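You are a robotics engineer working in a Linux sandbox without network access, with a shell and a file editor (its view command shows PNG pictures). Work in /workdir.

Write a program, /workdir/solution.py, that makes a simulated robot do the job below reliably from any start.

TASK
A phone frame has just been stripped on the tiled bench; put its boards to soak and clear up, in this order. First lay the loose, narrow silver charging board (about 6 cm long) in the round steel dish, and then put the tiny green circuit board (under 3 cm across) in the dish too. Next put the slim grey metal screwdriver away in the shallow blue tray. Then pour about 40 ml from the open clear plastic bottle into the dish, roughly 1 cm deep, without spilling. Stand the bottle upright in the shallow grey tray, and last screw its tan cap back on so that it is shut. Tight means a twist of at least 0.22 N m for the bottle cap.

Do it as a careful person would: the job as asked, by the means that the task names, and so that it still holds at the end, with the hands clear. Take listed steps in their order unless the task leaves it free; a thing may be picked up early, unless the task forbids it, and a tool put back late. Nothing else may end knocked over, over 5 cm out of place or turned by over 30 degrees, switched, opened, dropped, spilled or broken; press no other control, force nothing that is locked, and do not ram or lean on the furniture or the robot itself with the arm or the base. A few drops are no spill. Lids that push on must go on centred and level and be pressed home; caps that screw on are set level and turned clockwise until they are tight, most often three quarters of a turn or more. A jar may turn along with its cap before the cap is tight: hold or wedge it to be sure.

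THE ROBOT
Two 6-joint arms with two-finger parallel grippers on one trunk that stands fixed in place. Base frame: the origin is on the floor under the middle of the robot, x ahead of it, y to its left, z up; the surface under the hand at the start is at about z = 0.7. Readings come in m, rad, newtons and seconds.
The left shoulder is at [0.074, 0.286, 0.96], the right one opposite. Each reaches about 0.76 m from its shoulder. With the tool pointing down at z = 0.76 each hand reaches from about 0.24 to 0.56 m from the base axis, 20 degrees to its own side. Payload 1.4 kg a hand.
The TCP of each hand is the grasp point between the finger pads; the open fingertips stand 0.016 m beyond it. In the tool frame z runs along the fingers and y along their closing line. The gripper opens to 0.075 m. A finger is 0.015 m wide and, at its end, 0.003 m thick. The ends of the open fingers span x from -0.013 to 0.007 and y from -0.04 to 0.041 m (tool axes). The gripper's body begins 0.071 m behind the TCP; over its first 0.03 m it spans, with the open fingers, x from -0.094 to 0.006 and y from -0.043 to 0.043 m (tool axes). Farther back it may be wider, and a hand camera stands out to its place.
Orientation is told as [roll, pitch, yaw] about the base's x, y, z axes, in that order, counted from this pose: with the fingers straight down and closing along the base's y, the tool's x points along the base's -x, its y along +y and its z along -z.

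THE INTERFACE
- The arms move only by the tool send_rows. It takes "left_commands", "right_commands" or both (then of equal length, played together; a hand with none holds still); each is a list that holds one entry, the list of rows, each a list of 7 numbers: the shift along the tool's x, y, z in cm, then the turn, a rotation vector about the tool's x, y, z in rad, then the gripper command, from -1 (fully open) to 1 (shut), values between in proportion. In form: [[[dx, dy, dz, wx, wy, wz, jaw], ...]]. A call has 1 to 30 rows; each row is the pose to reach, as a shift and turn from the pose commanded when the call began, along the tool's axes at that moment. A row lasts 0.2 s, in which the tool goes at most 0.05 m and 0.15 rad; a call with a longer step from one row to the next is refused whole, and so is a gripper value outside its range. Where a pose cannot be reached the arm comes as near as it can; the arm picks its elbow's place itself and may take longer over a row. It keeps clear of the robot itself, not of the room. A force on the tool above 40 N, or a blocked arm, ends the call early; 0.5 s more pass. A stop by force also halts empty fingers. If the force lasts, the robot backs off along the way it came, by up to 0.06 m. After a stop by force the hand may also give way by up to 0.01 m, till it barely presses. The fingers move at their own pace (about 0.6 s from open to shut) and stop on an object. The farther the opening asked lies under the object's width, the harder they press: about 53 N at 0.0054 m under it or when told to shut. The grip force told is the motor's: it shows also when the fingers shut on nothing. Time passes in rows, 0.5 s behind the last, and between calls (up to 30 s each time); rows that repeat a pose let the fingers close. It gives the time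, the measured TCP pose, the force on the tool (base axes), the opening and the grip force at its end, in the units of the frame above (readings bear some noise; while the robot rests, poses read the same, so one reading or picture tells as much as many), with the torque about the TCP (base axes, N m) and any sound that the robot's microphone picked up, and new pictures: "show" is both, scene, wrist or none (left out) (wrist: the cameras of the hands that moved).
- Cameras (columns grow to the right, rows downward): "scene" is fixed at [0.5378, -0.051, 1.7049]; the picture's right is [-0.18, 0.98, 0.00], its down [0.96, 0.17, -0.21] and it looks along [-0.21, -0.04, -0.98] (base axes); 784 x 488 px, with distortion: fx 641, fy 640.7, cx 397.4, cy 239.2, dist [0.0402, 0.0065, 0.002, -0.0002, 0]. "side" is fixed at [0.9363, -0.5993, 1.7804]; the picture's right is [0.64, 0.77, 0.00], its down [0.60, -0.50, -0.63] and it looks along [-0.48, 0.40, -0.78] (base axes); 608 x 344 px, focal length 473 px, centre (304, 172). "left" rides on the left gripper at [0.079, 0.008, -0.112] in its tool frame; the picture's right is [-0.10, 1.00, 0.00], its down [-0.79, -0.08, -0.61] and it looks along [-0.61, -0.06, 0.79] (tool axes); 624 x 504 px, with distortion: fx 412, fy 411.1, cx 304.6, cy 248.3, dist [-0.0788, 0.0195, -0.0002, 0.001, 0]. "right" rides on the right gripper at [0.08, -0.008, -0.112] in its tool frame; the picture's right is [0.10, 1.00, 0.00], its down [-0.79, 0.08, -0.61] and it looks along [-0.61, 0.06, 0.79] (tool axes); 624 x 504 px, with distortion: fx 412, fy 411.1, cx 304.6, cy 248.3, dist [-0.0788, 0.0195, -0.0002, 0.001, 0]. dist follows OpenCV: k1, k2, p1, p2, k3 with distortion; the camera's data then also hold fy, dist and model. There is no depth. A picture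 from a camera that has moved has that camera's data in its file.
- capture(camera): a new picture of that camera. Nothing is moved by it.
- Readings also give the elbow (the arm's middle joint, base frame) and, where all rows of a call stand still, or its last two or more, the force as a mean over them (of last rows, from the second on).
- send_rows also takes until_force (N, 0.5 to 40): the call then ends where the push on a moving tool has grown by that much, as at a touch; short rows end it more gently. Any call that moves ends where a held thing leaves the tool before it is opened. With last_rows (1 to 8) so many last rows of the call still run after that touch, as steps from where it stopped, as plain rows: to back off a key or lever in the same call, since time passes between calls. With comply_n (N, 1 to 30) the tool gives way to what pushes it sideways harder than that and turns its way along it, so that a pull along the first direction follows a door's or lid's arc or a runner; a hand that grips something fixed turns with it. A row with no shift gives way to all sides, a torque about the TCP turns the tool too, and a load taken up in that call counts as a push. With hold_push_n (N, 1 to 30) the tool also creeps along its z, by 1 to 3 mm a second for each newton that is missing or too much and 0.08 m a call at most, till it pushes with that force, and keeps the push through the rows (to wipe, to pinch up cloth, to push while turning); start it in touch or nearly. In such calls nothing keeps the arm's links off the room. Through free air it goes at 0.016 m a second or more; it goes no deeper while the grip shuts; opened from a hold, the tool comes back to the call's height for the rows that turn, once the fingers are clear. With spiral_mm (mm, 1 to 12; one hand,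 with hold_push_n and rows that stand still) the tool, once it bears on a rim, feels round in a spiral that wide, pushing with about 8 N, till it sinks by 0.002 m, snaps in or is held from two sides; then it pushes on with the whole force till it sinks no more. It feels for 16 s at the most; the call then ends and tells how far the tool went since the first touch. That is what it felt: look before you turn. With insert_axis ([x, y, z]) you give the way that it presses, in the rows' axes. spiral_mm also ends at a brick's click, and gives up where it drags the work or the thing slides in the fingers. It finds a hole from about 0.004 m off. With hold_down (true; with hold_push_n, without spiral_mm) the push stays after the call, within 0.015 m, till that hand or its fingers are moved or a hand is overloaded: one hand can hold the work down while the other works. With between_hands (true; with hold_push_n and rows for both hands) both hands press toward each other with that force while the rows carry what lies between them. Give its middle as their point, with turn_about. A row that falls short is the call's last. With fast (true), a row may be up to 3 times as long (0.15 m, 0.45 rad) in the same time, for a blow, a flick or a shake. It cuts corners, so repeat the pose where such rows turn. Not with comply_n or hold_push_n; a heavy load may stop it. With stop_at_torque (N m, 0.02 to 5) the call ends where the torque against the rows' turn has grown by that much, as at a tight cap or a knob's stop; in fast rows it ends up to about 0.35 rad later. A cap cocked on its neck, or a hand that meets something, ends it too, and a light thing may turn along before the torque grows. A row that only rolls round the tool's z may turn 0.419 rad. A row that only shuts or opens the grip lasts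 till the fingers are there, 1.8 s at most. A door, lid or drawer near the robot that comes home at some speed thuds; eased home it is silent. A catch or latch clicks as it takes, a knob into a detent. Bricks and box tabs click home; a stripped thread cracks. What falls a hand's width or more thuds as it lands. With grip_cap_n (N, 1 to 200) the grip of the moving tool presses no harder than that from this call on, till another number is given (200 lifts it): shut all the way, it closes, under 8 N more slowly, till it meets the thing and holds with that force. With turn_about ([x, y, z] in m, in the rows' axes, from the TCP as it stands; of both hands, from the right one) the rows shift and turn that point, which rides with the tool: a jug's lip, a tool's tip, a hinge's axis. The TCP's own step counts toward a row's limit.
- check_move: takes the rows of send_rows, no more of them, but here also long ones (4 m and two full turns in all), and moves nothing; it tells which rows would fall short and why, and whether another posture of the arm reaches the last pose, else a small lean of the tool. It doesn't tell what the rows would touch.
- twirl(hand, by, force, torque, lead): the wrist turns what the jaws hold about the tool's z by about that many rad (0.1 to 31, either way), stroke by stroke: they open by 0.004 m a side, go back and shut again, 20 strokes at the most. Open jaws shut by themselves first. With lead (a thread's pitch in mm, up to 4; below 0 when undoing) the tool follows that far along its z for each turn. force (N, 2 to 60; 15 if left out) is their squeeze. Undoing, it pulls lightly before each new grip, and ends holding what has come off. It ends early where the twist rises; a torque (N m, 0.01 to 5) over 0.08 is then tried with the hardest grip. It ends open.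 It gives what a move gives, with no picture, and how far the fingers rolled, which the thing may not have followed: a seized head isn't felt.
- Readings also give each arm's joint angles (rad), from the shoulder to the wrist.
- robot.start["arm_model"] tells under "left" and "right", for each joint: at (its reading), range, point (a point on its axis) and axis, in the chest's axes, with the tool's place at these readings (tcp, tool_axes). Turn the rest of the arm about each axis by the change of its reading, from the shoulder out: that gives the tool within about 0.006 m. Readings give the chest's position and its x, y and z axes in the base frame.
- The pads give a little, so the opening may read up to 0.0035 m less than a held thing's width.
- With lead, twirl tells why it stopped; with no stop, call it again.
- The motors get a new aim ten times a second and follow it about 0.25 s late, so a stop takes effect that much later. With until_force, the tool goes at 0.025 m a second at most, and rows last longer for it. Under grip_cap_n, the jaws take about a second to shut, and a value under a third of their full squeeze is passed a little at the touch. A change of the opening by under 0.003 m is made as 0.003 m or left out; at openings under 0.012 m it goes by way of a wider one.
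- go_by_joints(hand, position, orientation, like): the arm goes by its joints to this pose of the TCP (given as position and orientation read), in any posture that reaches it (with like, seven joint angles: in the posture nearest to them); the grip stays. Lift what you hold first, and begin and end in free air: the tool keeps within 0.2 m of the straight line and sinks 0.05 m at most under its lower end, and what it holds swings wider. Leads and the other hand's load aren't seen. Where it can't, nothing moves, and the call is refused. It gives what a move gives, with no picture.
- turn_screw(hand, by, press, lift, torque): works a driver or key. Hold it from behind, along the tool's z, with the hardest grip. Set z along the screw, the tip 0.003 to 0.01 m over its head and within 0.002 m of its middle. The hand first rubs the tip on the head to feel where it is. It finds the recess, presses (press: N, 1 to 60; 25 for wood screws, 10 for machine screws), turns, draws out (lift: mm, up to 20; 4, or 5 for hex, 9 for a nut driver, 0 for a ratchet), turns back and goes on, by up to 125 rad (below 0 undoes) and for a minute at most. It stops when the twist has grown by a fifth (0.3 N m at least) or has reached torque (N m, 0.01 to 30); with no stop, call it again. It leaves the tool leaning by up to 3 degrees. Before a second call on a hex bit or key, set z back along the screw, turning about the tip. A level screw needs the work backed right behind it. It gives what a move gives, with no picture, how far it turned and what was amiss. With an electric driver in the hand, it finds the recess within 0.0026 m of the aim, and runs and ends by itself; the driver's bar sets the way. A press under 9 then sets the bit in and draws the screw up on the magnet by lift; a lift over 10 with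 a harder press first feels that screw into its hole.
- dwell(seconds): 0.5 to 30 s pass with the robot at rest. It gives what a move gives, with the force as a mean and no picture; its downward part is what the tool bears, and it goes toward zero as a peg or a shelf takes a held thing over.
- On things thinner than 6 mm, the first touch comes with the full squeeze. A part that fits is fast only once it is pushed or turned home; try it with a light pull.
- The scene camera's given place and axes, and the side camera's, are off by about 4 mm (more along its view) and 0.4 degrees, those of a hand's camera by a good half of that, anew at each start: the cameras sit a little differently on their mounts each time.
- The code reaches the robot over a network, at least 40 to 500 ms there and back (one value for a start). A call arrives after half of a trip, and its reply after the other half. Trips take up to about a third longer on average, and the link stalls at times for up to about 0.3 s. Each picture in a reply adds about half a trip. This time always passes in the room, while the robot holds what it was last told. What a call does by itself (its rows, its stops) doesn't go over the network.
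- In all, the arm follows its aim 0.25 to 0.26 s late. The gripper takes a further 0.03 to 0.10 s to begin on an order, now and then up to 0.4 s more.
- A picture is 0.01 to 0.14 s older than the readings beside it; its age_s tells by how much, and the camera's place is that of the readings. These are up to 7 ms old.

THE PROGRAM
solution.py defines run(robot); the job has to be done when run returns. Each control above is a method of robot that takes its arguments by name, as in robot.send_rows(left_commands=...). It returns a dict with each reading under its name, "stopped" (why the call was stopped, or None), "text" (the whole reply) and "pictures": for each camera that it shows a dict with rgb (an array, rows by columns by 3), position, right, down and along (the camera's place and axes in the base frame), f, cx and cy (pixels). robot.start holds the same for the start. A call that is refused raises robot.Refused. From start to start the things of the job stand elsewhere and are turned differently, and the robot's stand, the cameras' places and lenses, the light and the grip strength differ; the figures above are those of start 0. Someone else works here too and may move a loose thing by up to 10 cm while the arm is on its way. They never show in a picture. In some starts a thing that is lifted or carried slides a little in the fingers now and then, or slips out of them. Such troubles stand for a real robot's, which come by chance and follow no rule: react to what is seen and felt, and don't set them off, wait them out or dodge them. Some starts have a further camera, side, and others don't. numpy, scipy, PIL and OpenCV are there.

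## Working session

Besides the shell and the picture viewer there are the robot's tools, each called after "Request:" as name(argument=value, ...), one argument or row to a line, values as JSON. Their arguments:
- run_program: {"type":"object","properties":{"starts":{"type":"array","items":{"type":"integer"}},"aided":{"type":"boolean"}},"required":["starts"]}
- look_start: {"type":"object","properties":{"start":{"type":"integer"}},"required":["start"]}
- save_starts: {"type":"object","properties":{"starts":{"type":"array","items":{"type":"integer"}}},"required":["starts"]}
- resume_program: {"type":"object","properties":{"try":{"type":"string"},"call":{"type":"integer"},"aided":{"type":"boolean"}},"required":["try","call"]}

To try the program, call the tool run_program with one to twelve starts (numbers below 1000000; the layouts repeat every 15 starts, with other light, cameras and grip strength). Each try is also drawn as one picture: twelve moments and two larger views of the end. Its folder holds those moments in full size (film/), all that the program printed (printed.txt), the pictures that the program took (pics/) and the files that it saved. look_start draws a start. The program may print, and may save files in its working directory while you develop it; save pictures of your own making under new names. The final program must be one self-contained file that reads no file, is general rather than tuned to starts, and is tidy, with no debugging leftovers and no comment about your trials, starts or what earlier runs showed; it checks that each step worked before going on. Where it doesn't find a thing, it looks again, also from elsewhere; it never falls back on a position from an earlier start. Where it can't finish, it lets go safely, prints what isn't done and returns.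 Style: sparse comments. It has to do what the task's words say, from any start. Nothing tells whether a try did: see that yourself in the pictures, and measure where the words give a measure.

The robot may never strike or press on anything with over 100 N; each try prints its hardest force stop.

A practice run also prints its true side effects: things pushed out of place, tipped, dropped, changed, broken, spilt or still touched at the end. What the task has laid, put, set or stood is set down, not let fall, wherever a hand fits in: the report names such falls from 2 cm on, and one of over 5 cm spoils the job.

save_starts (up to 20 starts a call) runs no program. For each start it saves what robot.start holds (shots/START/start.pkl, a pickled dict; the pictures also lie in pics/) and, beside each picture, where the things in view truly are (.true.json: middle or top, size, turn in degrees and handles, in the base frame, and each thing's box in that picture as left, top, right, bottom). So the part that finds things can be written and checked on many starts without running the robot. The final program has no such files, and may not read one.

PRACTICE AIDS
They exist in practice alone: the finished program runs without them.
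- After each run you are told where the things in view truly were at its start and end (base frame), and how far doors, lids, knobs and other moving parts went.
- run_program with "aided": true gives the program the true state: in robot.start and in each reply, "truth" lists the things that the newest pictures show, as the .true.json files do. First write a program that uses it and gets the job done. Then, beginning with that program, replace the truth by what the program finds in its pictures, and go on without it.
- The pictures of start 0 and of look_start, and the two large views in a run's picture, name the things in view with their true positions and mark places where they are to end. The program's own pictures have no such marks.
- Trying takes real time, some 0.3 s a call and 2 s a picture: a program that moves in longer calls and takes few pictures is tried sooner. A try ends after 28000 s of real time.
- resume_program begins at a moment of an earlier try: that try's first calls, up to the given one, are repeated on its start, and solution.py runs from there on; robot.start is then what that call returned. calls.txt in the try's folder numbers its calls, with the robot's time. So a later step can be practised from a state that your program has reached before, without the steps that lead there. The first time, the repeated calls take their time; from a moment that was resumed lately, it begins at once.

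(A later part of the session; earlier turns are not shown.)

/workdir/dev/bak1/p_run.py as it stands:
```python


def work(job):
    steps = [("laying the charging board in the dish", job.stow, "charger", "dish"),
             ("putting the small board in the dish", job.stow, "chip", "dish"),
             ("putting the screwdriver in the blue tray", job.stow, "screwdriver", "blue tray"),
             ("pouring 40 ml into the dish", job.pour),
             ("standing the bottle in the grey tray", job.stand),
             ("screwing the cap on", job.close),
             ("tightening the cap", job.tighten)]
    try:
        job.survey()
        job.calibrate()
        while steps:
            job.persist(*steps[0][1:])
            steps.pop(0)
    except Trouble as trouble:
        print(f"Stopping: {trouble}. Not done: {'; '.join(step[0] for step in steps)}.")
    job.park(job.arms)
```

```bash
cd /workdir/dev; cat p_kin.py; cat p_world.py; cat p_plan.py
```

```text
"""Put two phone boards to soak, clear the screwdriver away, pour, and cap the bottle."""
import collections
import contextlib
import copy
import functools
import itertools

import cv2
import numpy as np
from scipy.ndimage import gaussian_filter1d, map_coordinates, median_filter
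from scipy.spatial import KDTree
from scipy.spatial.transform import Rotation

HANDS = ("left", "right")
JOINTS = [0, 1, 3, 4, 5, 6]
BENCH = 0.70
UP = np.array([0.0, 0.0, 1.0])
DOWN_POSE = np.diag([-1.0, 1.0, -1.0])
FULL_OPENING = 0.075
rad, norm = np.radians, np.linalg.norm


class Trouble(Exception):
    pass


class Stopped(Trouble):
    pass


def turn(v):
    v = np.asarray(v, float)
    return Rotation.from_rotvec(v.reshape(-1, 3)).as_matrix().reshape(v.shape[:-1] + (3, 3))


def turn_about(axis, angle):
    return turn(np.multiply.outer(np.asarray(angle, float), axis))


def rotvec(R):
    return Rotation.from_matrix(R.reshape(-1, 3, 3)).as_rotvec().reshape(R.shape[:-1])


def flip(R):
    return np.swapaxes(R, -1, -2)


def grid(*axes):
    return [values.ravel() for values in np.meshgrid(*axes, indexing="ij")]


def heading(angle):
    return np.stack([np.cos(angle), np.sin(angle), 0 * angle], -1)


def wrap(angle):
    return (angle + np.pi) % (2 * np.pi) - np.pi


def nearest_rotation(M):
    u, _, v = np.linalg.svd(M)
    return u @ v


def bearing(v):
    return np.arctan2(v[..., 1], v[..., 0])


def cheapest(cost, failure):
    if not np.isfinite(np.min(cost)):
        raise Trouble(failure)
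    return np.argmin(cost)


def tool_axes(yaw, lean=0.0):
    """Fingers down, closing across the heading yaw, tips leaning toward that heading."""
    return turn_about(UP, yaw) @ turn_about([0, -1.0, 0], lean) @ DOWN_POSE


class Chain:
    """Forward and closed-form inverse kinematics of one arm."""

    def __init__(self, start, hand):
        model = start["arm_model"][hand]
        C, origin = np.array(start["chest axes"]).T, np.array(start["chest position"])
        self.zero = np.array(model["at"])[JOINTS]
        self.limits = np.array(model["range"])[JOINTS]
        self.axes = np.array(model["axis"])[JOINTS] @ C.T
        self.axes /= norm(self.axes, axis=1)[:, None]
        self.points = np.array(model["point"])[JOINTS] @ C.T + origin
        self.tcp = C @ model["tcp"] + origin
        self.frame = nearest_rotation(C @ np.array(model["tool_axes"]).T)
        self.level = np.array([0, 0, np.pi / 2, 0, np.pi / 2, 0])
        p, R, A, P = self.forward(self.level)
        self.base, self.level_frame = P[0] * [1, 1, 0], R
        self.signs = np.sign([A[0, 2], 1, 1, 1, A[4, 2], A[5, 0]])
        wrist = np.array([P[4, 0], P[5, 1], P[5, 2]])
        self.wrist = R.T @ (wrist - p)
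        self.shoulder = complex(P[1, 0] - P[0, 0], P[1, 2])
        self.upper, self.fore = (complex(*(P[i + 1] - P[i])[::2]) for i in (1, 2))
        self.link = wrist[0] - P[3, 0]

    def forward(self, q):
        """Tool place and axes, joint axes and points on them, for any stack of joint angles."""
        turns = np.moveaxis(turn(self.axes * (q - self.zero)[..., None]), -3, 0)
        R, t, A, P = np.eye(3) + 0 * turns[0], 0, [], []
        for axis, point, r in zip(self.axes, self.points, turns):
            A.append(R @ axis)
            P.append(R @ point + t)
            R = R @ r
            t = P[-1] - R @ point
        return R @ self.tcp + t, R @ self.frame, np.stack(A, -2), np.stack(P, -2)

    def slack(self, q):
        return np.minimum(q - self.limits[:, 0], self.limits[:, 1] - q).min(-1)

    def inverse(self, p, R):
        """Joints for any stack of poses, and how far they stay from their limits (rad)."""
        w = p + R @ self.wrist - self.base
        swing = bearing(w)
        M = turn_about(UP, -swing) @ R @ self.level_frame.T
        pitch = np.arctan2(-M[..., 2, 0], M[..., 0, 0])
        side = np.arcsin(np.clip(M[..., 1, 0], -1, 1))
        roll = np.arctan2(-M[..., 1, 2], M[..., 1, 1])
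        d = np.hypot(w[..., 0], w[..., 1]) + 1j * w[..., 2] - self.link * np.exp(-1j * pitch) - self.shoulder
        a, b = abs(self.upper), abs(self.fore)
        cos = (abs(d) ** 2 - a * a - b * b) / (2 * a * b)
        bend = np.arccos(np.clip(cos, -1, 1))
        q2 = wrap(np.angle(self.upper) - np.angle(d) + np.angle(a + b * np.exp(-1j * bend)))
        q3 = bend + np.angle(self.fore) - np.angle(self.upper)
        q = np.stack([swing, q2, q3, wrap(pitch - q2 - q3), side, roll], -1) * self.signs + self.level
        return q, np.minimum(self.slack(q), np.where(cos < 1, bend - 0.3, 0.7 - cos))


def prism(points, half, corner=0.0, wall=0.0):
    """Signed distance to a centred upright box with rounded corners, hollow if it has a wall."""
    corner = min(corner, *half[:2])
    x, y, z = np.moveaxis(abs(points) - half + [corner, corner, 0], -1, 0)
    side = np.hypot(np.maximum(x, 0), np.maximum(y, 0)) + np.minimum(np.maximum(x, y), 0) - corner
    side = abs(side + wall / 2) - wall / 2 if wall else side
    return np.hypot(np.maximum(side, 0), np.maximum(z, 0)) + np.minimum(np.maximum(side, z), 0)


def flanks(profile, eye):
    """The outline of an upright body of revolution as seen from eye, and its tangents."""
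    r, _, z = gaussian_filter1d(along(profile, 800)[0], 5, axis=0, mode="nearest").T
    slope = np.gradient(r) / np.gradient(z)
    cos = (r - (z - eye[2]) * slope) / np.hypot(*eye[:2])
    r, z, slope, cos = np.array([r, z, slope, cos])[:, np.logical_and.accumulate(abs(cos) < 0.95)]
    points, tangents = [np.zeros((0, 3))], [np.zeros((0, 3))]
    for side in (-1, 1) if len(r) > 1 else ():
        out = heading(bearing(eye) + side * np.arccos(cos))
        line = out * r[:, None] + UP * z[:, None]
        even = KDTree(line).query(along(line, 70)[0])[1]
        points.append(line[even])
        tangents.append(np.cross(out - UP * slope[:, None], line - eye)[even])
    return np.vstack(points), np.vstack(tangents)


class Thing:
    def __init__(self, name, pose, floor=BENCH):
        self.name, self.shape, self.pose, self.floor = name, SHAPES[name], np.array(pose, float), floor
        self.capped = False

    @property
    def foot(self):
        return np.r_[self.pose[:2], self.floor]

    def shifted(self, shift):
        other = copy.copy(self)
        other.pose = self.pose + shift
        return other

    def distance(self, points):
        shape = self.shape
        local = (points - self.foot) @ turn_about(UP, self.pose[2])
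        return prism(local, [*shape.outline.max(0), shape.top], 0.01 if shape.period else shape.radius, shape.wall)

    def carry(self, points):
        return points @ turn_about(UP, self.pose[2]).T + self.foot

    def edge(self, eye):
        """The outline seen from eye, in the thing's own frame, and its tangents in the room."""
        shape, M = self.shape, turn_about(UP, self.pose[2])
        if self.name == "bottle":
            points, tangents = flanks(BOTTLE, eye - self.foot)
            if self.capped:
                rim, way = along(np.c_[disc(0.016), np.full(36, 0.159)], 90)
                points, tangents = np.vstack([points, rim]), np.vstack([tangents, way])
            return points @ M, tangents
        points = shape.points + UP * shape.height
        if shape.taper is not None:
            wall = shape.normals - UP * shape.taper / shape.height
            faces = (((eye - self.foot) @ M - points) * wall).sum(1) > 0
            points = points - np.outer(faces, UP * shape.height) - faces[:, None] * shape.normals * shape.taper
        return points, shape.tangents @ M.T


def match_things(view, things, reach):
    view.matches = []
    for thing in things:
        points, tangents = thing.edge(view.t)
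        if len(points):
            good, pixels, normals = view.match(thing.carry(points), tangents, reach)
            view.matches += [(thing, points[good], pixels, normals)] if good.sum() >= 12 else []


def refine(views, thing, reaches, rise=1e-5):
    """Slide the thing, and lift it by about rise, till its outline lies on edges; tells how many points do."""
    moved, pull = np.zeros(4), np.array([0.02, 0.02, rise, 0.3]) ** -2.0
    for reach in np.repeat(reaches, 2):
        rows = [np.zeros((0, 5))]
        for view in views:
            match_things(view, [thing], reach)
            for _, points, *seen in view.matches:
                miss, gain = view.misfit(thing.carry(points), *seen)
                rows.append(np.c_[miss, gain, np.cross(thing.carry(points) - thing.foot, gain)[:, 2]])
        miss, J = np.vstack(rows)[:, 0], np.vstack(rows)[:, 1:]
        weight = 0.25 / ((reach / 5) ** 2 + miss ** 2)
        step = np.linalg.solve(np.diag(pull) + J.T * weight @ J, -pull * moved - J.T @ (weight * miss))
        moved, thing.pose, thing.floor = moved + step, thing.pose + step[[0, 1, 3]], thing.floor + step[2]
    return (abs(miss) < 1).sum()


def agreement(view):
    """How many matched edge points of the view the model explains, and their share."""
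    misses = [view.misfit(thing.carry(points), *seen)[0] for thing, points, *seen in view.matches]
    close = abs(np.concatenate(misses + [[9]])) < 1
    return close.sum(), close.mean()


def fit_mount(arm, views):
    """Move the hand's camera till the fingers lie where its pictures, laid over each other, show them."""
    arm.eye, view = arm.told_eye, copy.copy(views[0])
    view.image, view.free = np.mean([each.image for each in views], 0), np.ones_like(view.free)
    edges = [along(finger(FINGER_EDGE, side, view.width)[::side], 50) for side in (-1, 1)]
    points, tangents = (np.vstack(part) @ view.axes.T for part in zip(*edges))
    for reach in (16, 16, 12, 8, 5, 3, 3):
        view.place()
        good, pixels, normals = view.match(view.tcp + points, tangents, reach, np.array([1.0, 0, 0]))
        miss, gain = view.misfit(view.tcp + points[good], pixels, normals)
        weight = 1 / np.hypot(miss, reach / 2)
        arm.eye = arm.eye + np.linalg.lstsq(gain * weight[:, None], miss * weight, rcond=None)[0] @ view.axes
    for each in views:
        each.place()


def aim_roughly(view, things, span):
    """Turn the view's camera, by up to span, so that the things' outlines fall on edges."""
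    edges = [thing.edge(view.t) for thing in things]
    points = np.vstack([thing.carry(edge[0]) for thing, edge in zip(things, edges)])
    way = view.slopes(points, np.vstack([edge[1] for edge in edges])) @ [1, 1j]
    slope = cv2.Sobel(view.image, -1, 1, 0) + 1j * cv2.Sobel(view.image, -1, 0, 1)
    edge = (slope ** 2).sum(2)
    edge = edge / (abs(edge) + max(25 * np.median(abs(edge)), 0.03)) * view.free
    edge = cv2.GaussianBlur(np.float32(np.dstack([edge.real, edge.imag])), (0, 0), 2.5)
    edge[[0, -1]], edge[:, [0, -1]] = 0, 0
    facing, best = -np.conj(way / (abs(way) + 1e-9)) ** 2, (-np.inf, None)
    tilts = np.array(list(itertools.product(np.arange(-span, span, rad(0.35)), repeat=2)))
    for roll in np.arange(-span, span + 1e-3, rad(1)):
        rolled = view.t + (points - view.t) @ turn(view.R[:, 2] * roll)
        flow = [view.slopes(rolled, np.cross(rolled - view.t, axis)) for axis in view.R.T[:2]]
        found = view.sample(view.project(rolled) + np.tensordot(tilts, flow, 1), edge)
        fit = found[..., 0] @ facing.real - found[..., 1] @ facing.imag
        best = max(best, (fit.max(), tuple(view.R @ [*tilts[fit.argmax()], roll])))
    view.noise[3:] += best[1]
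    view.place()


def adjust(views, things, arms=(), scale=0.5, rounds=3):
    """Fit the things' poses, the arms' faults and each view's own error to the matched edges."""
    blocks = [(thing, thing.pose, thing.pose.copy(), np.array([0.02, 0.02, 0.3])) for thing in things]
    blocks += [(arm, arm.faults, arm.USUAL_FAULTS, arm.FAULT_SPREAD) for arm in arms] + [(view, view.noise, 0, view.spread) for view in views]
    ends = np.cumsum([len(block[1]) for block in blocks])
    columns = {id(block[0]): np.arange(end - len(block[1]), end) for block, end in zip(blocks, ends)}
    for _ in range(rounds):
        pull = np.concatenate([spread ** -2.0 for *_, spread in blocks])
        for view in views:
            pull[columns[id(view)]] /= 1 + np.mean((view.noise / view.spread) ** 2) / 4
        H, g = np.diag(pull), pull * np.concatenate([value - mean for _, value, mean, _ in blocks])
        for view in views:
            for thing, points, pixels, normals in view.matches:
                points = thing.carry(points)
                miss, gain = view.misfit(points, pixels, normals)
                camera = -np.hstack([gain, np.cross(points - view.t, gain)])
                parts = [(view, camera), (thing, np.c_[gain[:, :2], np.cross(points - thing.foot, gain)[:, 2]])]
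                parts += [(view.arm, camera @ view.moves)] if view.arm else []
                at, J = (np.hstack(part) for part in zip(*[(columns[id(owner)], J) for owner, J in parts if id(owner) in columns]))
                weight = 0.25 / (scale ** 2 + miss ** 2)
                H[np.ix_(at, at)] += J.T @ (J * weight[:, None])
                g[at] += J.T @ (weight * miss)
        step = np.linalg.solve(H, -g)
        for owner, value, *_ in blocks:
            value += step[columns[id(owner)]]
        for view in views:
            view.place()
    return H


@functools.cache
def hand_balls(width):
    """Balls (x, y, z, radius) that cover the hand, in the tool's frame."""
    balls = [(0.079, 0, -0.112, 0.027), (0.035, 0, -0.125, 0.025)] + [(-0.044, 0, z, 0.04) for z in (-0.13, -0.18, -0.23)]
    balls += [(x, y, -0.083, 0.017) for x in np.linspace(-0.083, -0.005, 4) for y in np.linspace(-0.045, 0.045, 4)]
    for z, r in ((0.0145, 0.0015), (0.005, 0.002), (-0.005, 0.003), (-0.016, 0.004), (-0.03, 0.007), (-0.048, 0.01)):
        spine = np.linspace(0.76 * z - 0.016 + r, 0.0065 - r, 3)
        balls += [(x, side * (width / 2 + r), z, r) for x in spine for side in (-1, 1)]
    return np.array(balls)


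def balls_of(arm):
    return np.vstack([hand_balls(round(arm.width, 3)), *([arm.hold.balls] if arm.hold else [])])


def bulk(arm, postures):
    """Centres and radii of balls that cover the arm, its hand and its load in these postures."""
    q, balls = np.array(postures), balls_of(arm)
    p, R, _, P = arm.forward(q + arm.error(q))
    links = np.linspace(P[:, 1:4], P[:, 2:5], 8, axis=1).reshape(len(q), -1, 3)
    centres = np.hstack([p[:, None] + balls[:, :3] @ flip(R), links]).reshape(-1, 3) + arm.shift
    return centres, np.tile(np.r_[balls[:, 3], [0.04] * links.shape[1]], len(q))


class Hold:
    """A thing in the hand, with its frame given in the tool's."""

    def __init__(self, thing, p, R):
        self.thing, self.name, self.taken, shape = thing, thing.name, (p, R), thing.shape
        yaw = thing.pose[2] if shape.period else bearing(R[:, 1]) - np.pi / 2
        self.foot, self.axes = (thing.foot - p) @ R, R.T @ turn_about(UP, yaw)
        rings = np.vstack([shape.points[::4] + UP * z for z in np.linspace(0, shape.top, int(shape.top / 0.025) + 1)])
        if self.name == "screwdriver":
            # Pictures tell least about where along its length it lies.
            rings[:, 0] *= 1.4
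        self.balls = np.c_[self.foot + rings @ self.axes.T, np.zeros(len(rings))]

    def tool(self, foot, axes):
        R = axes @ self.axes.T
        return foot - R @ self.foot, R


# Centre, half size and corner radius of the robot's crossbar and shoulders, and of what bounds its work space.
BODY = [((0, 0, 0.833), (0.166, 0.6, 0.027), 0), *[((0.06, y, 0.9), (0.065, 0.065, 0.135), 0.065) for y in (-0.3, 0.3)]]
BOUNDS = [((1.15, 0, 1.23), (0.5, 1, 0.3), 0), ((0.5, 1.03, 1), (1, 0.5, 1), 0)]
HOVER = UP * 0.05
GAZE = np.array([-0.37, 0, 0.93])


class Room:
    """Where the things are, and how the arms get round them."""

    def __init__(self, robot):
        self.robot, self.arms = robot, [Arm(robot, hand) for hand in HANDS]
        self.things, self.parked, self.claims = {}, set(), {}
        self.berth, self.apart = 0.04, 0.025
        self.random = np.random.default_rng(0)

    def other(self, arm):
        return self.arms[arm is self.arms[0]]

    def distance_to(self, arm, points, postures=None):
        """How far the points are from the arm, its hand and its load, wherever it is or is about to be."""
        centres, radii = bulk(arm, postures or [arm.q, *self.claims.get(arm, [])])
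        gaps, nearest = KDTree(centres).query(points)
        return gaps - radii[nearest]

    def clearance(self, arm, q, balls, skip=(), sink=0.0):
        """The least gap between the balls and anything; fingers and load may come nearer to the bench by sink."""
        centres, as_read = (p[..., None, :] + balls[:, :3] @ flip(R) for p, R in (arm.pose(q), arm.forward(q)[:2]))
        gaps = [centres[..., 2] - BENCH + sink * (balls[:, 3] < 0.012)]
        gaps += [prism(points - centre, *size) for points, boxes in ((as_read, BODY), (centres, BOUNDS)) for centre, *size in boxes]
        gaps += [thing.distance(centres) for name, thing in self.things.items() if name not in skip]
        if self.other(arm) not in self.parked:
            gaps.append(self.distance_to(self.other(arm), centres) - self.apart)
        return (np.min(gaps, 0) - balls[:, 3]).min(-1)

    def strain(self, arm, p, R, balls, skip=(), shifts=(0 * HOVER, HOVER / 2, HOVER)):
        """A cost for each pose and its shifts that grows without bound near a joint's limit or an obstacle."""
        joints, margins = zip(*[arm.reach(p + shift, R) for shift in shifts])
        margin, gap = np.min(margins, 0) - 0.02, np.zeros(len(p))
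        if margin.max() > 0:
            gap[margin > 0] = np.min([self.clearance(arm, q[margin > 0], balls, skip, 0.03) for q in joints], 0)
        return np.where(gap > 0, 0.04 / (abs(margin) + 0.01) + 0.004 / (abs(gap) + 0.0005), np.inf)

    def route(self, arm, goal, skip=()):
        """Two waypoints that lead clear of everything; a load stays low, near upright and over the bench."""
        balls, best = balls_of(arm), np.linspace(arm.q, goal, 4)
        for spread in (0, 0.15, 0.4, 0.25, 0.1, *[0.8, 0.4, 0.2, 0.1, 0.05] * 3):
            noise = self.random.normal(size=(50 if spread else 1, 4, 6)) * np.array([[0], [1], [1], [0]])
            ways = best + noise * np.linspace(0, spread, len(noise))[:, None, None]
            q = np.linspace(ways[:, :-1], ways[:, 1:], 12, axis=2).reshape(len(ways), -1, 6)
            p, R = arm.pose(q)
            gap = self.clearance(arm, q, balls, skip)
            wanted = np.min([gap[:, [end]] + 0.3 * norm(p - p[:, [end]], axis=2) for end in (0, -1)], 0).clip(max=self.berth)
            lack = np.maximum(wanted - gap, 0).max(1) + np.maximum(min(0.04, arm.slack(best).min()) - arm.slack(ways).min(1), 0)
            cost = 200 * lack + norm(np.diff(ways, axis=1), axis=2).sum(1)
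            if arm.hold:
                upright, ahead = (R @ arm.hold.axes)[..., 2, 2], p[..., 0]
                cost += 10 * p[..., 2].mean(1)
                for value, slack in ((upright, 0.1), (ahead, 0)):
                    cost += 30 * np.maximum(value[:, [0, -1]].min(1) - slack - value.min(1), 0)
            best, lack = ways[cost.argmin()], lack[cost.argmin()]
            if lack < 0.001 and spread < 0.2:
                break
        if lack > self.berth / 2:
            raise Trouble(f"there is no clear way for the {arm.hand} arm")
        return best[1:]

    def go(self, arm, p, R, skip=()):
        if not self.claims:
            self.park([self.other(arm)])
        self.parked.discard(arm)
        arm.glide(self.route(arm, arm.solve(p, R), skip), 0.6 if arm.hold else 1)

    def park(self, arms):
        self.claims = {}
        for arm in arms:
            if arm not in self.parked:
                lean = np.arccos(-arm.hold.axes[2, 2]) if arm.hold else 0.0
                p = arm.base + [0.16 + 0.24 * np.sin(lean), 0.13 * np.sign(arm.base[1]), 0.97]
                arm.glide(self.route(arm, arm.solve(p, tool_axes(0.0, lean))), 0.6 if arm.hold else 1)
                self.parked.add(arm)

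    def lookouts(self, arm, points, nearest=0.2):
        """Random clear poses of the hand, and which of the points its camera sees from each."""
        aims, spread = self.random.choice(points, 1500), self.random.uniform
        yaw, (roll, side, lean) = bearing(aims - arm.base), rad(spread([-90, -20, -25], [90, 20, 55], (len(aims), 3))).T
        R = turn(heading(yaw) * side[:, None]) @ turn(heading(yaw - np.pi / 2) * lean[:, None]) @ tool_axes(yaw + roll)
        p = aims - R @ arm.eye - R @ GAZE * spread(nearest, 0.38, (len(aims), 1))
        q, margin = arm.reach(p, R)
        good = (margin > 0.12) & (self.clearance(arm, q, hand_balls(FULL_OPENING)) > self.berth + 0.01)
        p, R = p[good], R[good]
        x, y, z = np.moveaxis((points - (p + R @ arm.eye)[:, None]) @ R @ arm.lens, 2, 0)
        return p, R, (abs(x) < 0.65 * z) & (y > -0.52 * z) & (y < 0.12 * z) & (z < 0.45)
```

```bash
cd /workdir/dev; cat p_eyes.py; cat p_job.py; cat p_run.py
```

```text
LANDMARKS = ("blue tray", "grey tray", "phone", "dish")
AREA = np.array([[0.17, -0.48], [0.78, 0.56]])


class Eyes(Room):
    """Finds the things, and learns from them how the arms truly stand."""

    def __init__(self, robot):
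        super().__init__(robot)
        self.scene = self.latest = self.before = self.front = None
        self.lifted, self.released, self.finished, self.doubts = set(), set(), set(), []

    def shoot(self, arm):
        return HandView(self.robot.capture(camera=arm.hand)["pictures"][arm.hand], arm)

    def overhead(self):
        view = View(self.robot.capture(camera="scene")["pictures"]["scene"])
        view.noise[:] = self.scene.noise if self.scene else 0
        view.place()
        for arm in self.arms:
            view.hide(*bulk(arm, [arm.q]))
        return view

    def detect(self, view, name, old=None, least=-0.3):
        """The thing at its best fit in the view, favouring its old place; None if nothing fits."""
        low, high = old.pose[:2] + [[-0.13], [0.13]] if old and view.arm else AREA
        larger = [self.things[other] for other in itertools.takewhile(name.__ne__, SHAPES) if other in self.things]
        scores, poses = view.scores(name, low, high, view.without(larger))
        if old:
            scores += 0.4 * np.exp(-(norm(poses[:, :2] - old.pose[:2], axis=1) / 0.03) ** 2)
        if name in GRIPS:
            scores[np.min([norm(poses[:, :2] - arm.base[:2], axis=1) for arm in self.arms], 0) > 0.58] = -9
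        for doubted in self.doubts:
            scores -= 0.7 * (doubted.name == name and not view.arm) * (norm(poses[:, :2] - doubted.pose[:2], axis=1) < 0.025)
        return Thing(name, poses[scores.argmax()]) if scores.max() > least else None

    def survey(self):
        """Clear the overhead camera's sight and bring all things' places up to date."""
        self.park(self.arms)
        view = self.latest = self.overhead()
        for name in SHAPES:
            if name in self.finished or any(arm.hold and arm.hold.name == name for arm in self.arms):
                continue
            old = self.things.pop(name, None)
            if new := self.detect(view, name, old):
                if name in LANDMARKS:
                    refine([view], new, (4, 3, 2))
                self.things[name] = old if old and norm(new.foot - old.foot) < 0.004 else new

    def find(self, name):
        """Search with the free hands' cameras, from high up, for what the overhead one does not show."""
        x, y = grid(*(np.arange(low, high, 0.025) for low, high in AREA.T))
        unseen = np.c_[x, y, 0 * x + BENCH]
        for arm in self.arms:
            while name not in self.things and len(unseen) and not arm.hold:
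                p, R, seen = self.lookouts(arm, unseen, 0.28)
                counts = seen.sum(1) * (p[:, 2] > BENCH + 0.18)
                if counts.max(initial=0) < 12:
                    break
                k = counts.argmax()
                self.go(arm, p[k], R[k])
                if found := self.detect(self.shoot(arm), name, least=0.1):
                    self.things[name] = found
                unseen = unseen[~seen[k]]
        if name not in self.things:
            raise Trouble(f"the {name} is not to be seen")

    def need(self, *names):
        self.survey()
        for name in names:
            self.find(name)

    def calibrate(self):
        """Picture the large things from very different postures and fit each arm's faults to them."""
        self.scene = None
        self.survey()
        self.scene, marks = self.latest, [self.things[name] for name in LANDMARKS if name in self.things]
        if len(marks) < 2:
            raise Trouble("too few things are in sight to check the arms against")
        points, views = np.vstack([mark.carry(mark.shape.points) for mark in marks]), [self.scene]
        match_things(self.scene, marks, 2.5)
        for arm in self.arms:
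            self.berth, own, first = 0.04, [], HandView(self.robot.start["pictures"][arm.hand], arm)
            self.park([self.other(arm)])
            for count in range(12):
                p, R, seen = self.lookouts(arm, points, 0.3 if len(own) < 3 else 0.18)
                q = arm.reach(p, R)[0]
                novelty = np.min([norm((q - view.q) * [1.5, 1.5, 1.5, 1, 1, 0.6], axis=1) for view in own] or [1], 0)
                k = (novelty * np.minimum(seen.sum(1), 110 if own else 400)).argmax()
                self.go(arm, p[k], R[k])
                view = self.shoot(arm)
                fit_mount(arm, [view, first, *own])
                if self.register(view, marks, rad(3 if own else 8)):
                    own.append(view)
                    for slack in (10, 0.1):
                        view.spread = view.spread * slack
                        adjust(views + own, marks, self.arms, scale=1 if slack > 1 else 0.5)
                self.berth = 0.04 if len(own) < 3 else 0.02
                if len(own) == 8:
                    break
            if len(own) < 5:
                raise Trouble(f"the {arm.hand} hand's camera does not agree with the overhead one")
            views += own
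            for _ in range(2):
                for view in views:
                    match_things(view, marks, 2.5)
                adjust(views, marks, self.arms)
        self.berth, self.front = 0.015, self.scene.bench_front()
        return True

    @staticmethod
    def register(view, marks, span):
        aim_roughly(view, marks, span)
        spread, view.spread = view.spread, np.repeat([0.015, 0.06], 3)
        for reach in (12, 8, 5, 3):
            match_things(view, marks, reach)
            adjust([view], [], scale=reach / 5)
        view.spread, (count, share) = spread, agreement(view)
        return count > 40 and share > 0.5

    def look(self, arm, name):
        """Find a thing again from close by, as the hand sees it."""
        view, old = self.shoot(arm), self.things.pop(name)
        new = self.detect(view, name, old)
        if not new:
            self.doubts.append(old)
            raise Trouble(f"the {name} is not where it was seen")
        refine([view], new, (6, 4, 2.5))
        self.things[name] = new
        return new


# Spots to pinch a thing at are x, y, heading in degrees, width and cost. The chip is too thin for a leaning hand,
# and the fingers stop just under its width, since a harder pinch can shoot it away.
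Grip = collections.namedtuple("Grip", "opening shut force leans spots")
LEANS = range(-32, 44, 4)
GRIPS = {"charger": Grip(0.034, 0, 25, LEANS, [(0, 0, 0, 0.016, 0)]),
         "chip": Grip(0.043, 0.0185, 200, [0], [(0.011, 0, angle, 0.0235, abs(angle + 7) / 20) for angle in (-13, -7, -1)]),
         "screwdriver": Grip(0.028, 0, 25, LEANS, [(-0.002, 0, 0, 0.008, 0)]),
         "cap": Grip(0.054, 0, 25, [0], [(0, 0, angle, 0.032, 0) for angle in range(0, 180, 20)])}
FLOORS = {"dish": 0.004, "blue tray": 0.002, "grey tray": 0.002}
CARRY = UP * 0.04


class Tidier(Eyes):
    """Carries small things to where they belong."""

    def places(self, arm, name, home):
        """Foot, yaw, tilt and cost of each way to lay the thing in its home."""
        box = self.things[home]
        spots = [np.linspace(-0.03, 0.03, 3) * (home != "dish")] * 2
        x, y, yaw, tilt = grid(*map(np.unique, spots), rad(np.arange(0, 360, 10)), rad(range(-30, 31, 10) if name == "chip" else [0]))
        lift = FLOORS[home] + 0.0015 + (name == "chip") * (0.005 + 0.014 * abs(tilt))
        return box.carry(np.c_[x, y, lift]), yaw, tilt, 10 * np.hypot(x, y) + 2 * tilt ** 2

    def waysides(self, home):
        """Free spots among the things, from which the arm nearer to the home could take over."""
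        things, goal = list(self.things.values()), self.things[home].foot
        feet = self.random.dirichlet([0.3] * len(things), 400) @ [thing.foot for thing in things] * [1, 1, 0] + UP * BENCH
        feet = feet[(norm(feet - goal, axis=1) < 0.25) & (feet[:, 0] > self.front + 0.05)]
        feet = feet[np.all([thing.distance(feet) > 0.04 for thing in things], 0)][:40]
        spot, yaw = grid(range(len(feet)), rad(np.arange(0, 360, 20)))
        way = feet[spot] - min((arm.base + UP * BENCH for arm in self.arms), key=lambda base: norm(base - goal))
        return feet[spot] + UP * 0.0015, yaw, 0 * yaw, 20 * abs(norm(way, axis=1) - 0.36) + abs(np.sin(yaw - bearing(way)))

    def choose_place(self, arm, hold, width, feet, yaw, tilt, cost):
        p, R = hold.tool(feet, turn_about(UP, yaw) @ turn_about(hold.axes[1], tilt))
        balls = np.vstack([hand_balls(round(width + 0.009, 3)), hold.balls])
        cost = cost + self.strain(arm, p, R, balls, [hold.name], [0, CARRY / 2, CARRY])
        cost = cost + 0.1 * norm(arm.reach(p, R)[0] - arm.q, axis=1)
        return cost.min(), p[cost.argmin()], R[cost.argmin()]

    def choose_grip(self, thing, places):
        """The cost, arm, tool pose and width of the easiest pinch from which one of the places is in reach."""
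        grip = GRIPS[thing.name]
        kind, half_turn, lean = grid(range(len(grip.spots)), [0, np.pi], rad(grip.leans))
        x, y, angle, width, extra = np.array(grip.spots, float)[kind].T
        R = tool_axes(thing.pose[2] + rad(angle) + half_turn, lean)
        p, best = thing.carry(np.c_[x, y, 0 * x]) - fingertips(R, lean), (np.inf,)
        # A fingertip that sinks beyond the bench's front catches on it.
        extra[p[:, 0] - abs(R[:, 0, 1]) * grip.opening / 2 < self.front + 0.005] = np.inf
        for arm, goals in zip(self.arms, places):
            cost = self.strain(arm, p, R, hand_balls(grip.opening), [thing.name]) + 4 * lean ** 2 + extra
            cost += 0.3 * norm(arm.reach(p + HOVER, R)[0] - arm.q, axis=1)
            for k in np.argsort(cost):
                if cost[k] < best[0]:
                    total = cost[k] + self.choose_place(arm, Hold(thing, p[k], R[k]), width[k], *goals)[0]
                    best = (total, arm, p[k], R[k], width[k]) if total < best[0] else best
        return best

    def best_grip(self, thing, home):
        best = self.choose_grip(thing, [self.places(arm, thing.name, home) for arm in self.arms])
        if len(best) == 1:
            cost, *rest = self.choose_grip(thing, [self.waysides(home)] * 2)
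            return cost + 5, *rest
        return best

    def drag(self, name, home):
        """Slide a thing that no hand can pinch to a better spot, under the closed fingertips."""
        thing, ways = self.things[name], []
        others = [other for other in self.things.values() if other is not thing]
        for shift in heading(rad(np.arange(0, 360, 30))) * 0.05:
            swept = np.linspace(0, shift, 6)[:, None] + thing.carry(thing.shape.points)
            gaps = np.min([other.distance(swept) for other in others], (0, 2))
            if gaps.min() >= min(gaps[0], 0.005) and swept[-1, :, 0].min() > self.front + 0.02:
                cost = self.best_grip(thing.shifted(shift), home)[0]
                ways.append((min(cost, 20) + 20 * norm(thing.foot + shift - self.things[home].foot) - 20 * gaps[-1], shift))
        shift = min(ways, key=lambda way: way[0], default=(0, UP * 0))[1]
        yaw, lean = grid(rad(np.arange(0, 360, 15)), rad(LEANS))
        R = tool_axes(yaw, lean)
        p = thing.foot + UP * thing.shape.top - fingertips(R, lean)
        costs = [self.strain(arm, p, R, hand_balls(0), [name], [0, HOVER, shift, shift + HOVER]) + lean ** 2 for arm in self.arms]
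        side, k = divmod(cheapest(np.ravel(costs), f"no hand can get at the {name}"), len(p))
        arm, p, R = self.arms[side], p[k], R[k]
        arm.jaw = -0.2
        self.go(arm, p + HOVER, R)
        p = p - thing.foot + self.look(arm, name).foot
        arm.grip(0, grip_cap_n=15)
        arm.land(p, R, 3)
        arm.line(p + shift - UP * 0.002, R, step=0.004, push=3)
        arm.line(p + shift + HOVER, R, step=0.006)

    def pick(self, name, home):
        """The arm that has picked the thing up; None if it had to be dragged first."""
        grip = GRIPS[name]
        for looks in range(5):
            _, *best = self.best_grip(self.things[name], home)
            if not best:
                return self.drag(name, home)
            arm, p, R, width = best
            if looks and arm.is_near(p + HOVER, R):
                break
            arm.jaw = 1 - 2 * grip.opening / FULL_OPENING
            self.go(arm, p + HOVER, R)
            self.look(arm, name)
        else:
            raise Trouble(f"the {name} does not hold still")
        arm.land(p, R, 3)
        arm.grip(grip.shut, rows=5, grip_cap_n=grip.force)
        if abs(arm.width - width) > 0.0035 or arm.value("grasp_force") < 6:
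            self.doubts += [self.things[name]] * (name != "chip")
            raise Trouble(f"the {name} is not between the fingers")
        arm.hold = Hold(self.things.pop(name), p, R)
        self.lifted.add(name)
        self.released.discard(name)
        arm.line(p + CARRY, R, step=0.006)
        return arm

    def fetch(self, name, home):
        """The arm that holds the thing and reaches its home; None if it has only been brought nearer."""
        arm = self.holder()
        if not arm:
            self.find(name)
            arm = self.pick(name, home)
        if not arm or np.isfinite(self.choose_place(arm, arm.hold, arm.width, *self.places(arm, name, home))[0]):
            return arm
        cost, p, R = self.choose_place(arm, arm.hold, arm.width, *self.waysides(home))
        cheapest(cost, f"there is no place in reach for the {name}")
        self.go(arm, p + CARRY, R)
        self.set_down(arm, p, R)

    def put(self, arm, home):
        for looks in range(5):
            cost, p, R = self.choose_place(arm, arm.hold, arm.width, *self.places(arm, arm.hold.name, home))
            cheapest(cost, f"the {home} is out of reach")
            if looks and arm.is_near(p + CARRY, R):
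                return self.set_down(arm, p, R)
            self.go(arm, p + CARRY, R)
            self.look(arm, home)
        raise Trouble(f"the {home} does not hold still")

    def set_down(self, arm, p, R):
        arm.settle(p + UP * 0.032, R, 0.0015, 3)
        arm.line(p, R, step=0.005)
        arm.grip(max(arm.width + 0.012, 0.019))
        arm.hold = None
        arm.line(p + HOVER, R, step=0.008)

    def holder(self):
        return next((arm for arm in self.arms if arm.hold), None)

    def recover(self):
        """After a mishap: let empty fingers open, and draw back from the bench and the bottle."""
        for arm in self.arms:
            if arm in self.parked:
                continue
            if not arm.holds:
                arm.hold = None
                with contextlib.suppress(Trouble):
                    arm.grip(min(arm.width + 0.012, FULL_OPENING), grip_cap_n=200)
            back = CARRY if arm.hold else -0.045 * arm.pose()[1][:, 2]
            for shift in (back, back, CARRY, [0.02, 0, 0], CARRY):
                (p, R), bottle = arm.pose(), self.things.get("bottle")
                if p[2] < BENCH + 0.045 or bottle and bottle.distance(p) < 0.035:
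                    with contextlib.suppress(Trouble):
                        arm.line(p + shift, R, step=0.008)

    def put_back(self):
        """Set down what is held where it was taken."""
        if arm := self.holder():
            p, R = arm.hold.taken
            self.go(arm, p + UP * 0.015, R)
            arm.line(p, R, step=0.003)
            self.things[arm.hold.name], arm.hold = arm.hold.thing, None
            self.recover()

    def persist(self, step, *arguments, tries=10):
        """Repeat a step till it reports success."""
        for _ in range(tries):
            try:
                if step(*arguments):
                    return
            except (Trouble, LookupError, ValueError) as trouble:
                print(f"Trying again: {trouble}.")
                self.recover()
        raise Trouble("it would not work after several tries")

    def stow(self, name, home):
        """One try at getting the thing into its home; tells whether it is seen to lie there."""
        if not self.holder():
            self.need(home)
            if name not in self.lifted:
                self.before = self.interior(home)
            elif self.lies_in(name, home):
                self.finished.add(name)
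                self.things.pop(name, None)
                return True
        if arm := self.fetch(name, home):
            self.put(arm, home)
            self.released.add(name)

    def lies_in(self, name, home):
        """Two of three signs will do: it was let go there, something new shows there, it shows nowhere else."""
        change = self.interior(home) - self.before
        change = cv2.GaussianBlur(norm(change - np.median(change, (0, 1)), axis=2), (0, 0), 1.5)
        shows = (change > 0.12).sum() * 1e-6 > 0.25 * cv2.contourArea(np.float32(SHAPES[name].outline))
        return sum([name in self.released, shows, name not in self.things]) >= 2

    def interior(self, home):
        """The floor of a dish or tray in the last overhead picture, in cells of a millimetre."""
        box = self.things[home]
        half = box.shape.outline.max(0) - 0.01
        x, y = np.meshgrid(*(np.arange(-size, size, 0.001) for size in half))
        cells = self.latest.sample(self.latest.project(box.carry(np.dstack([x, y, 0 * x + 0.005]))))
        return cells * (bool(box.shape.period) | (np.hypot(x, y) < half[0]))[..., None]


def fingertips(R, lean):
    """The way from the TCP to where the leaning fingertips touch the bench."""
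    return R[..., 0] * np.clip(0.02 * lean, -0.004, 0.004)[:, None] + R[..., 2] * 0.016


def run(robot):
    job = Capper(robot)
    steps = [("finding the things", job.calibrate),
             ("laying the charging board in the dish", job.stow, "charger", "dish"),
             ("putting the small board in the dish", job.stow, "chip", "dish"),
             ("putting the screwdriver in the blue tray", job.stow, "screwdriver", "blue tray"),
             ("pouring 40 ml into the dish", job.pour),
             ("standing the bottle in the grey tray", job.stand),
             ("screwing the cap on", job.close),
             ("tightening the cap", job.tighten)]
    try:
        while steps:
            job.persist(*steps[0][1:])
            steps.pop(0)
    except Trouble as trouble:
        print(f"Stopping: {trouble}. Not done: {'; '.join(step[0] for step in steps)}.")
        with contextlib.suppress(Trouble):
            job.put_back()
    with contextlib.suppress(Trouble):
        job.park(job.arms)
```

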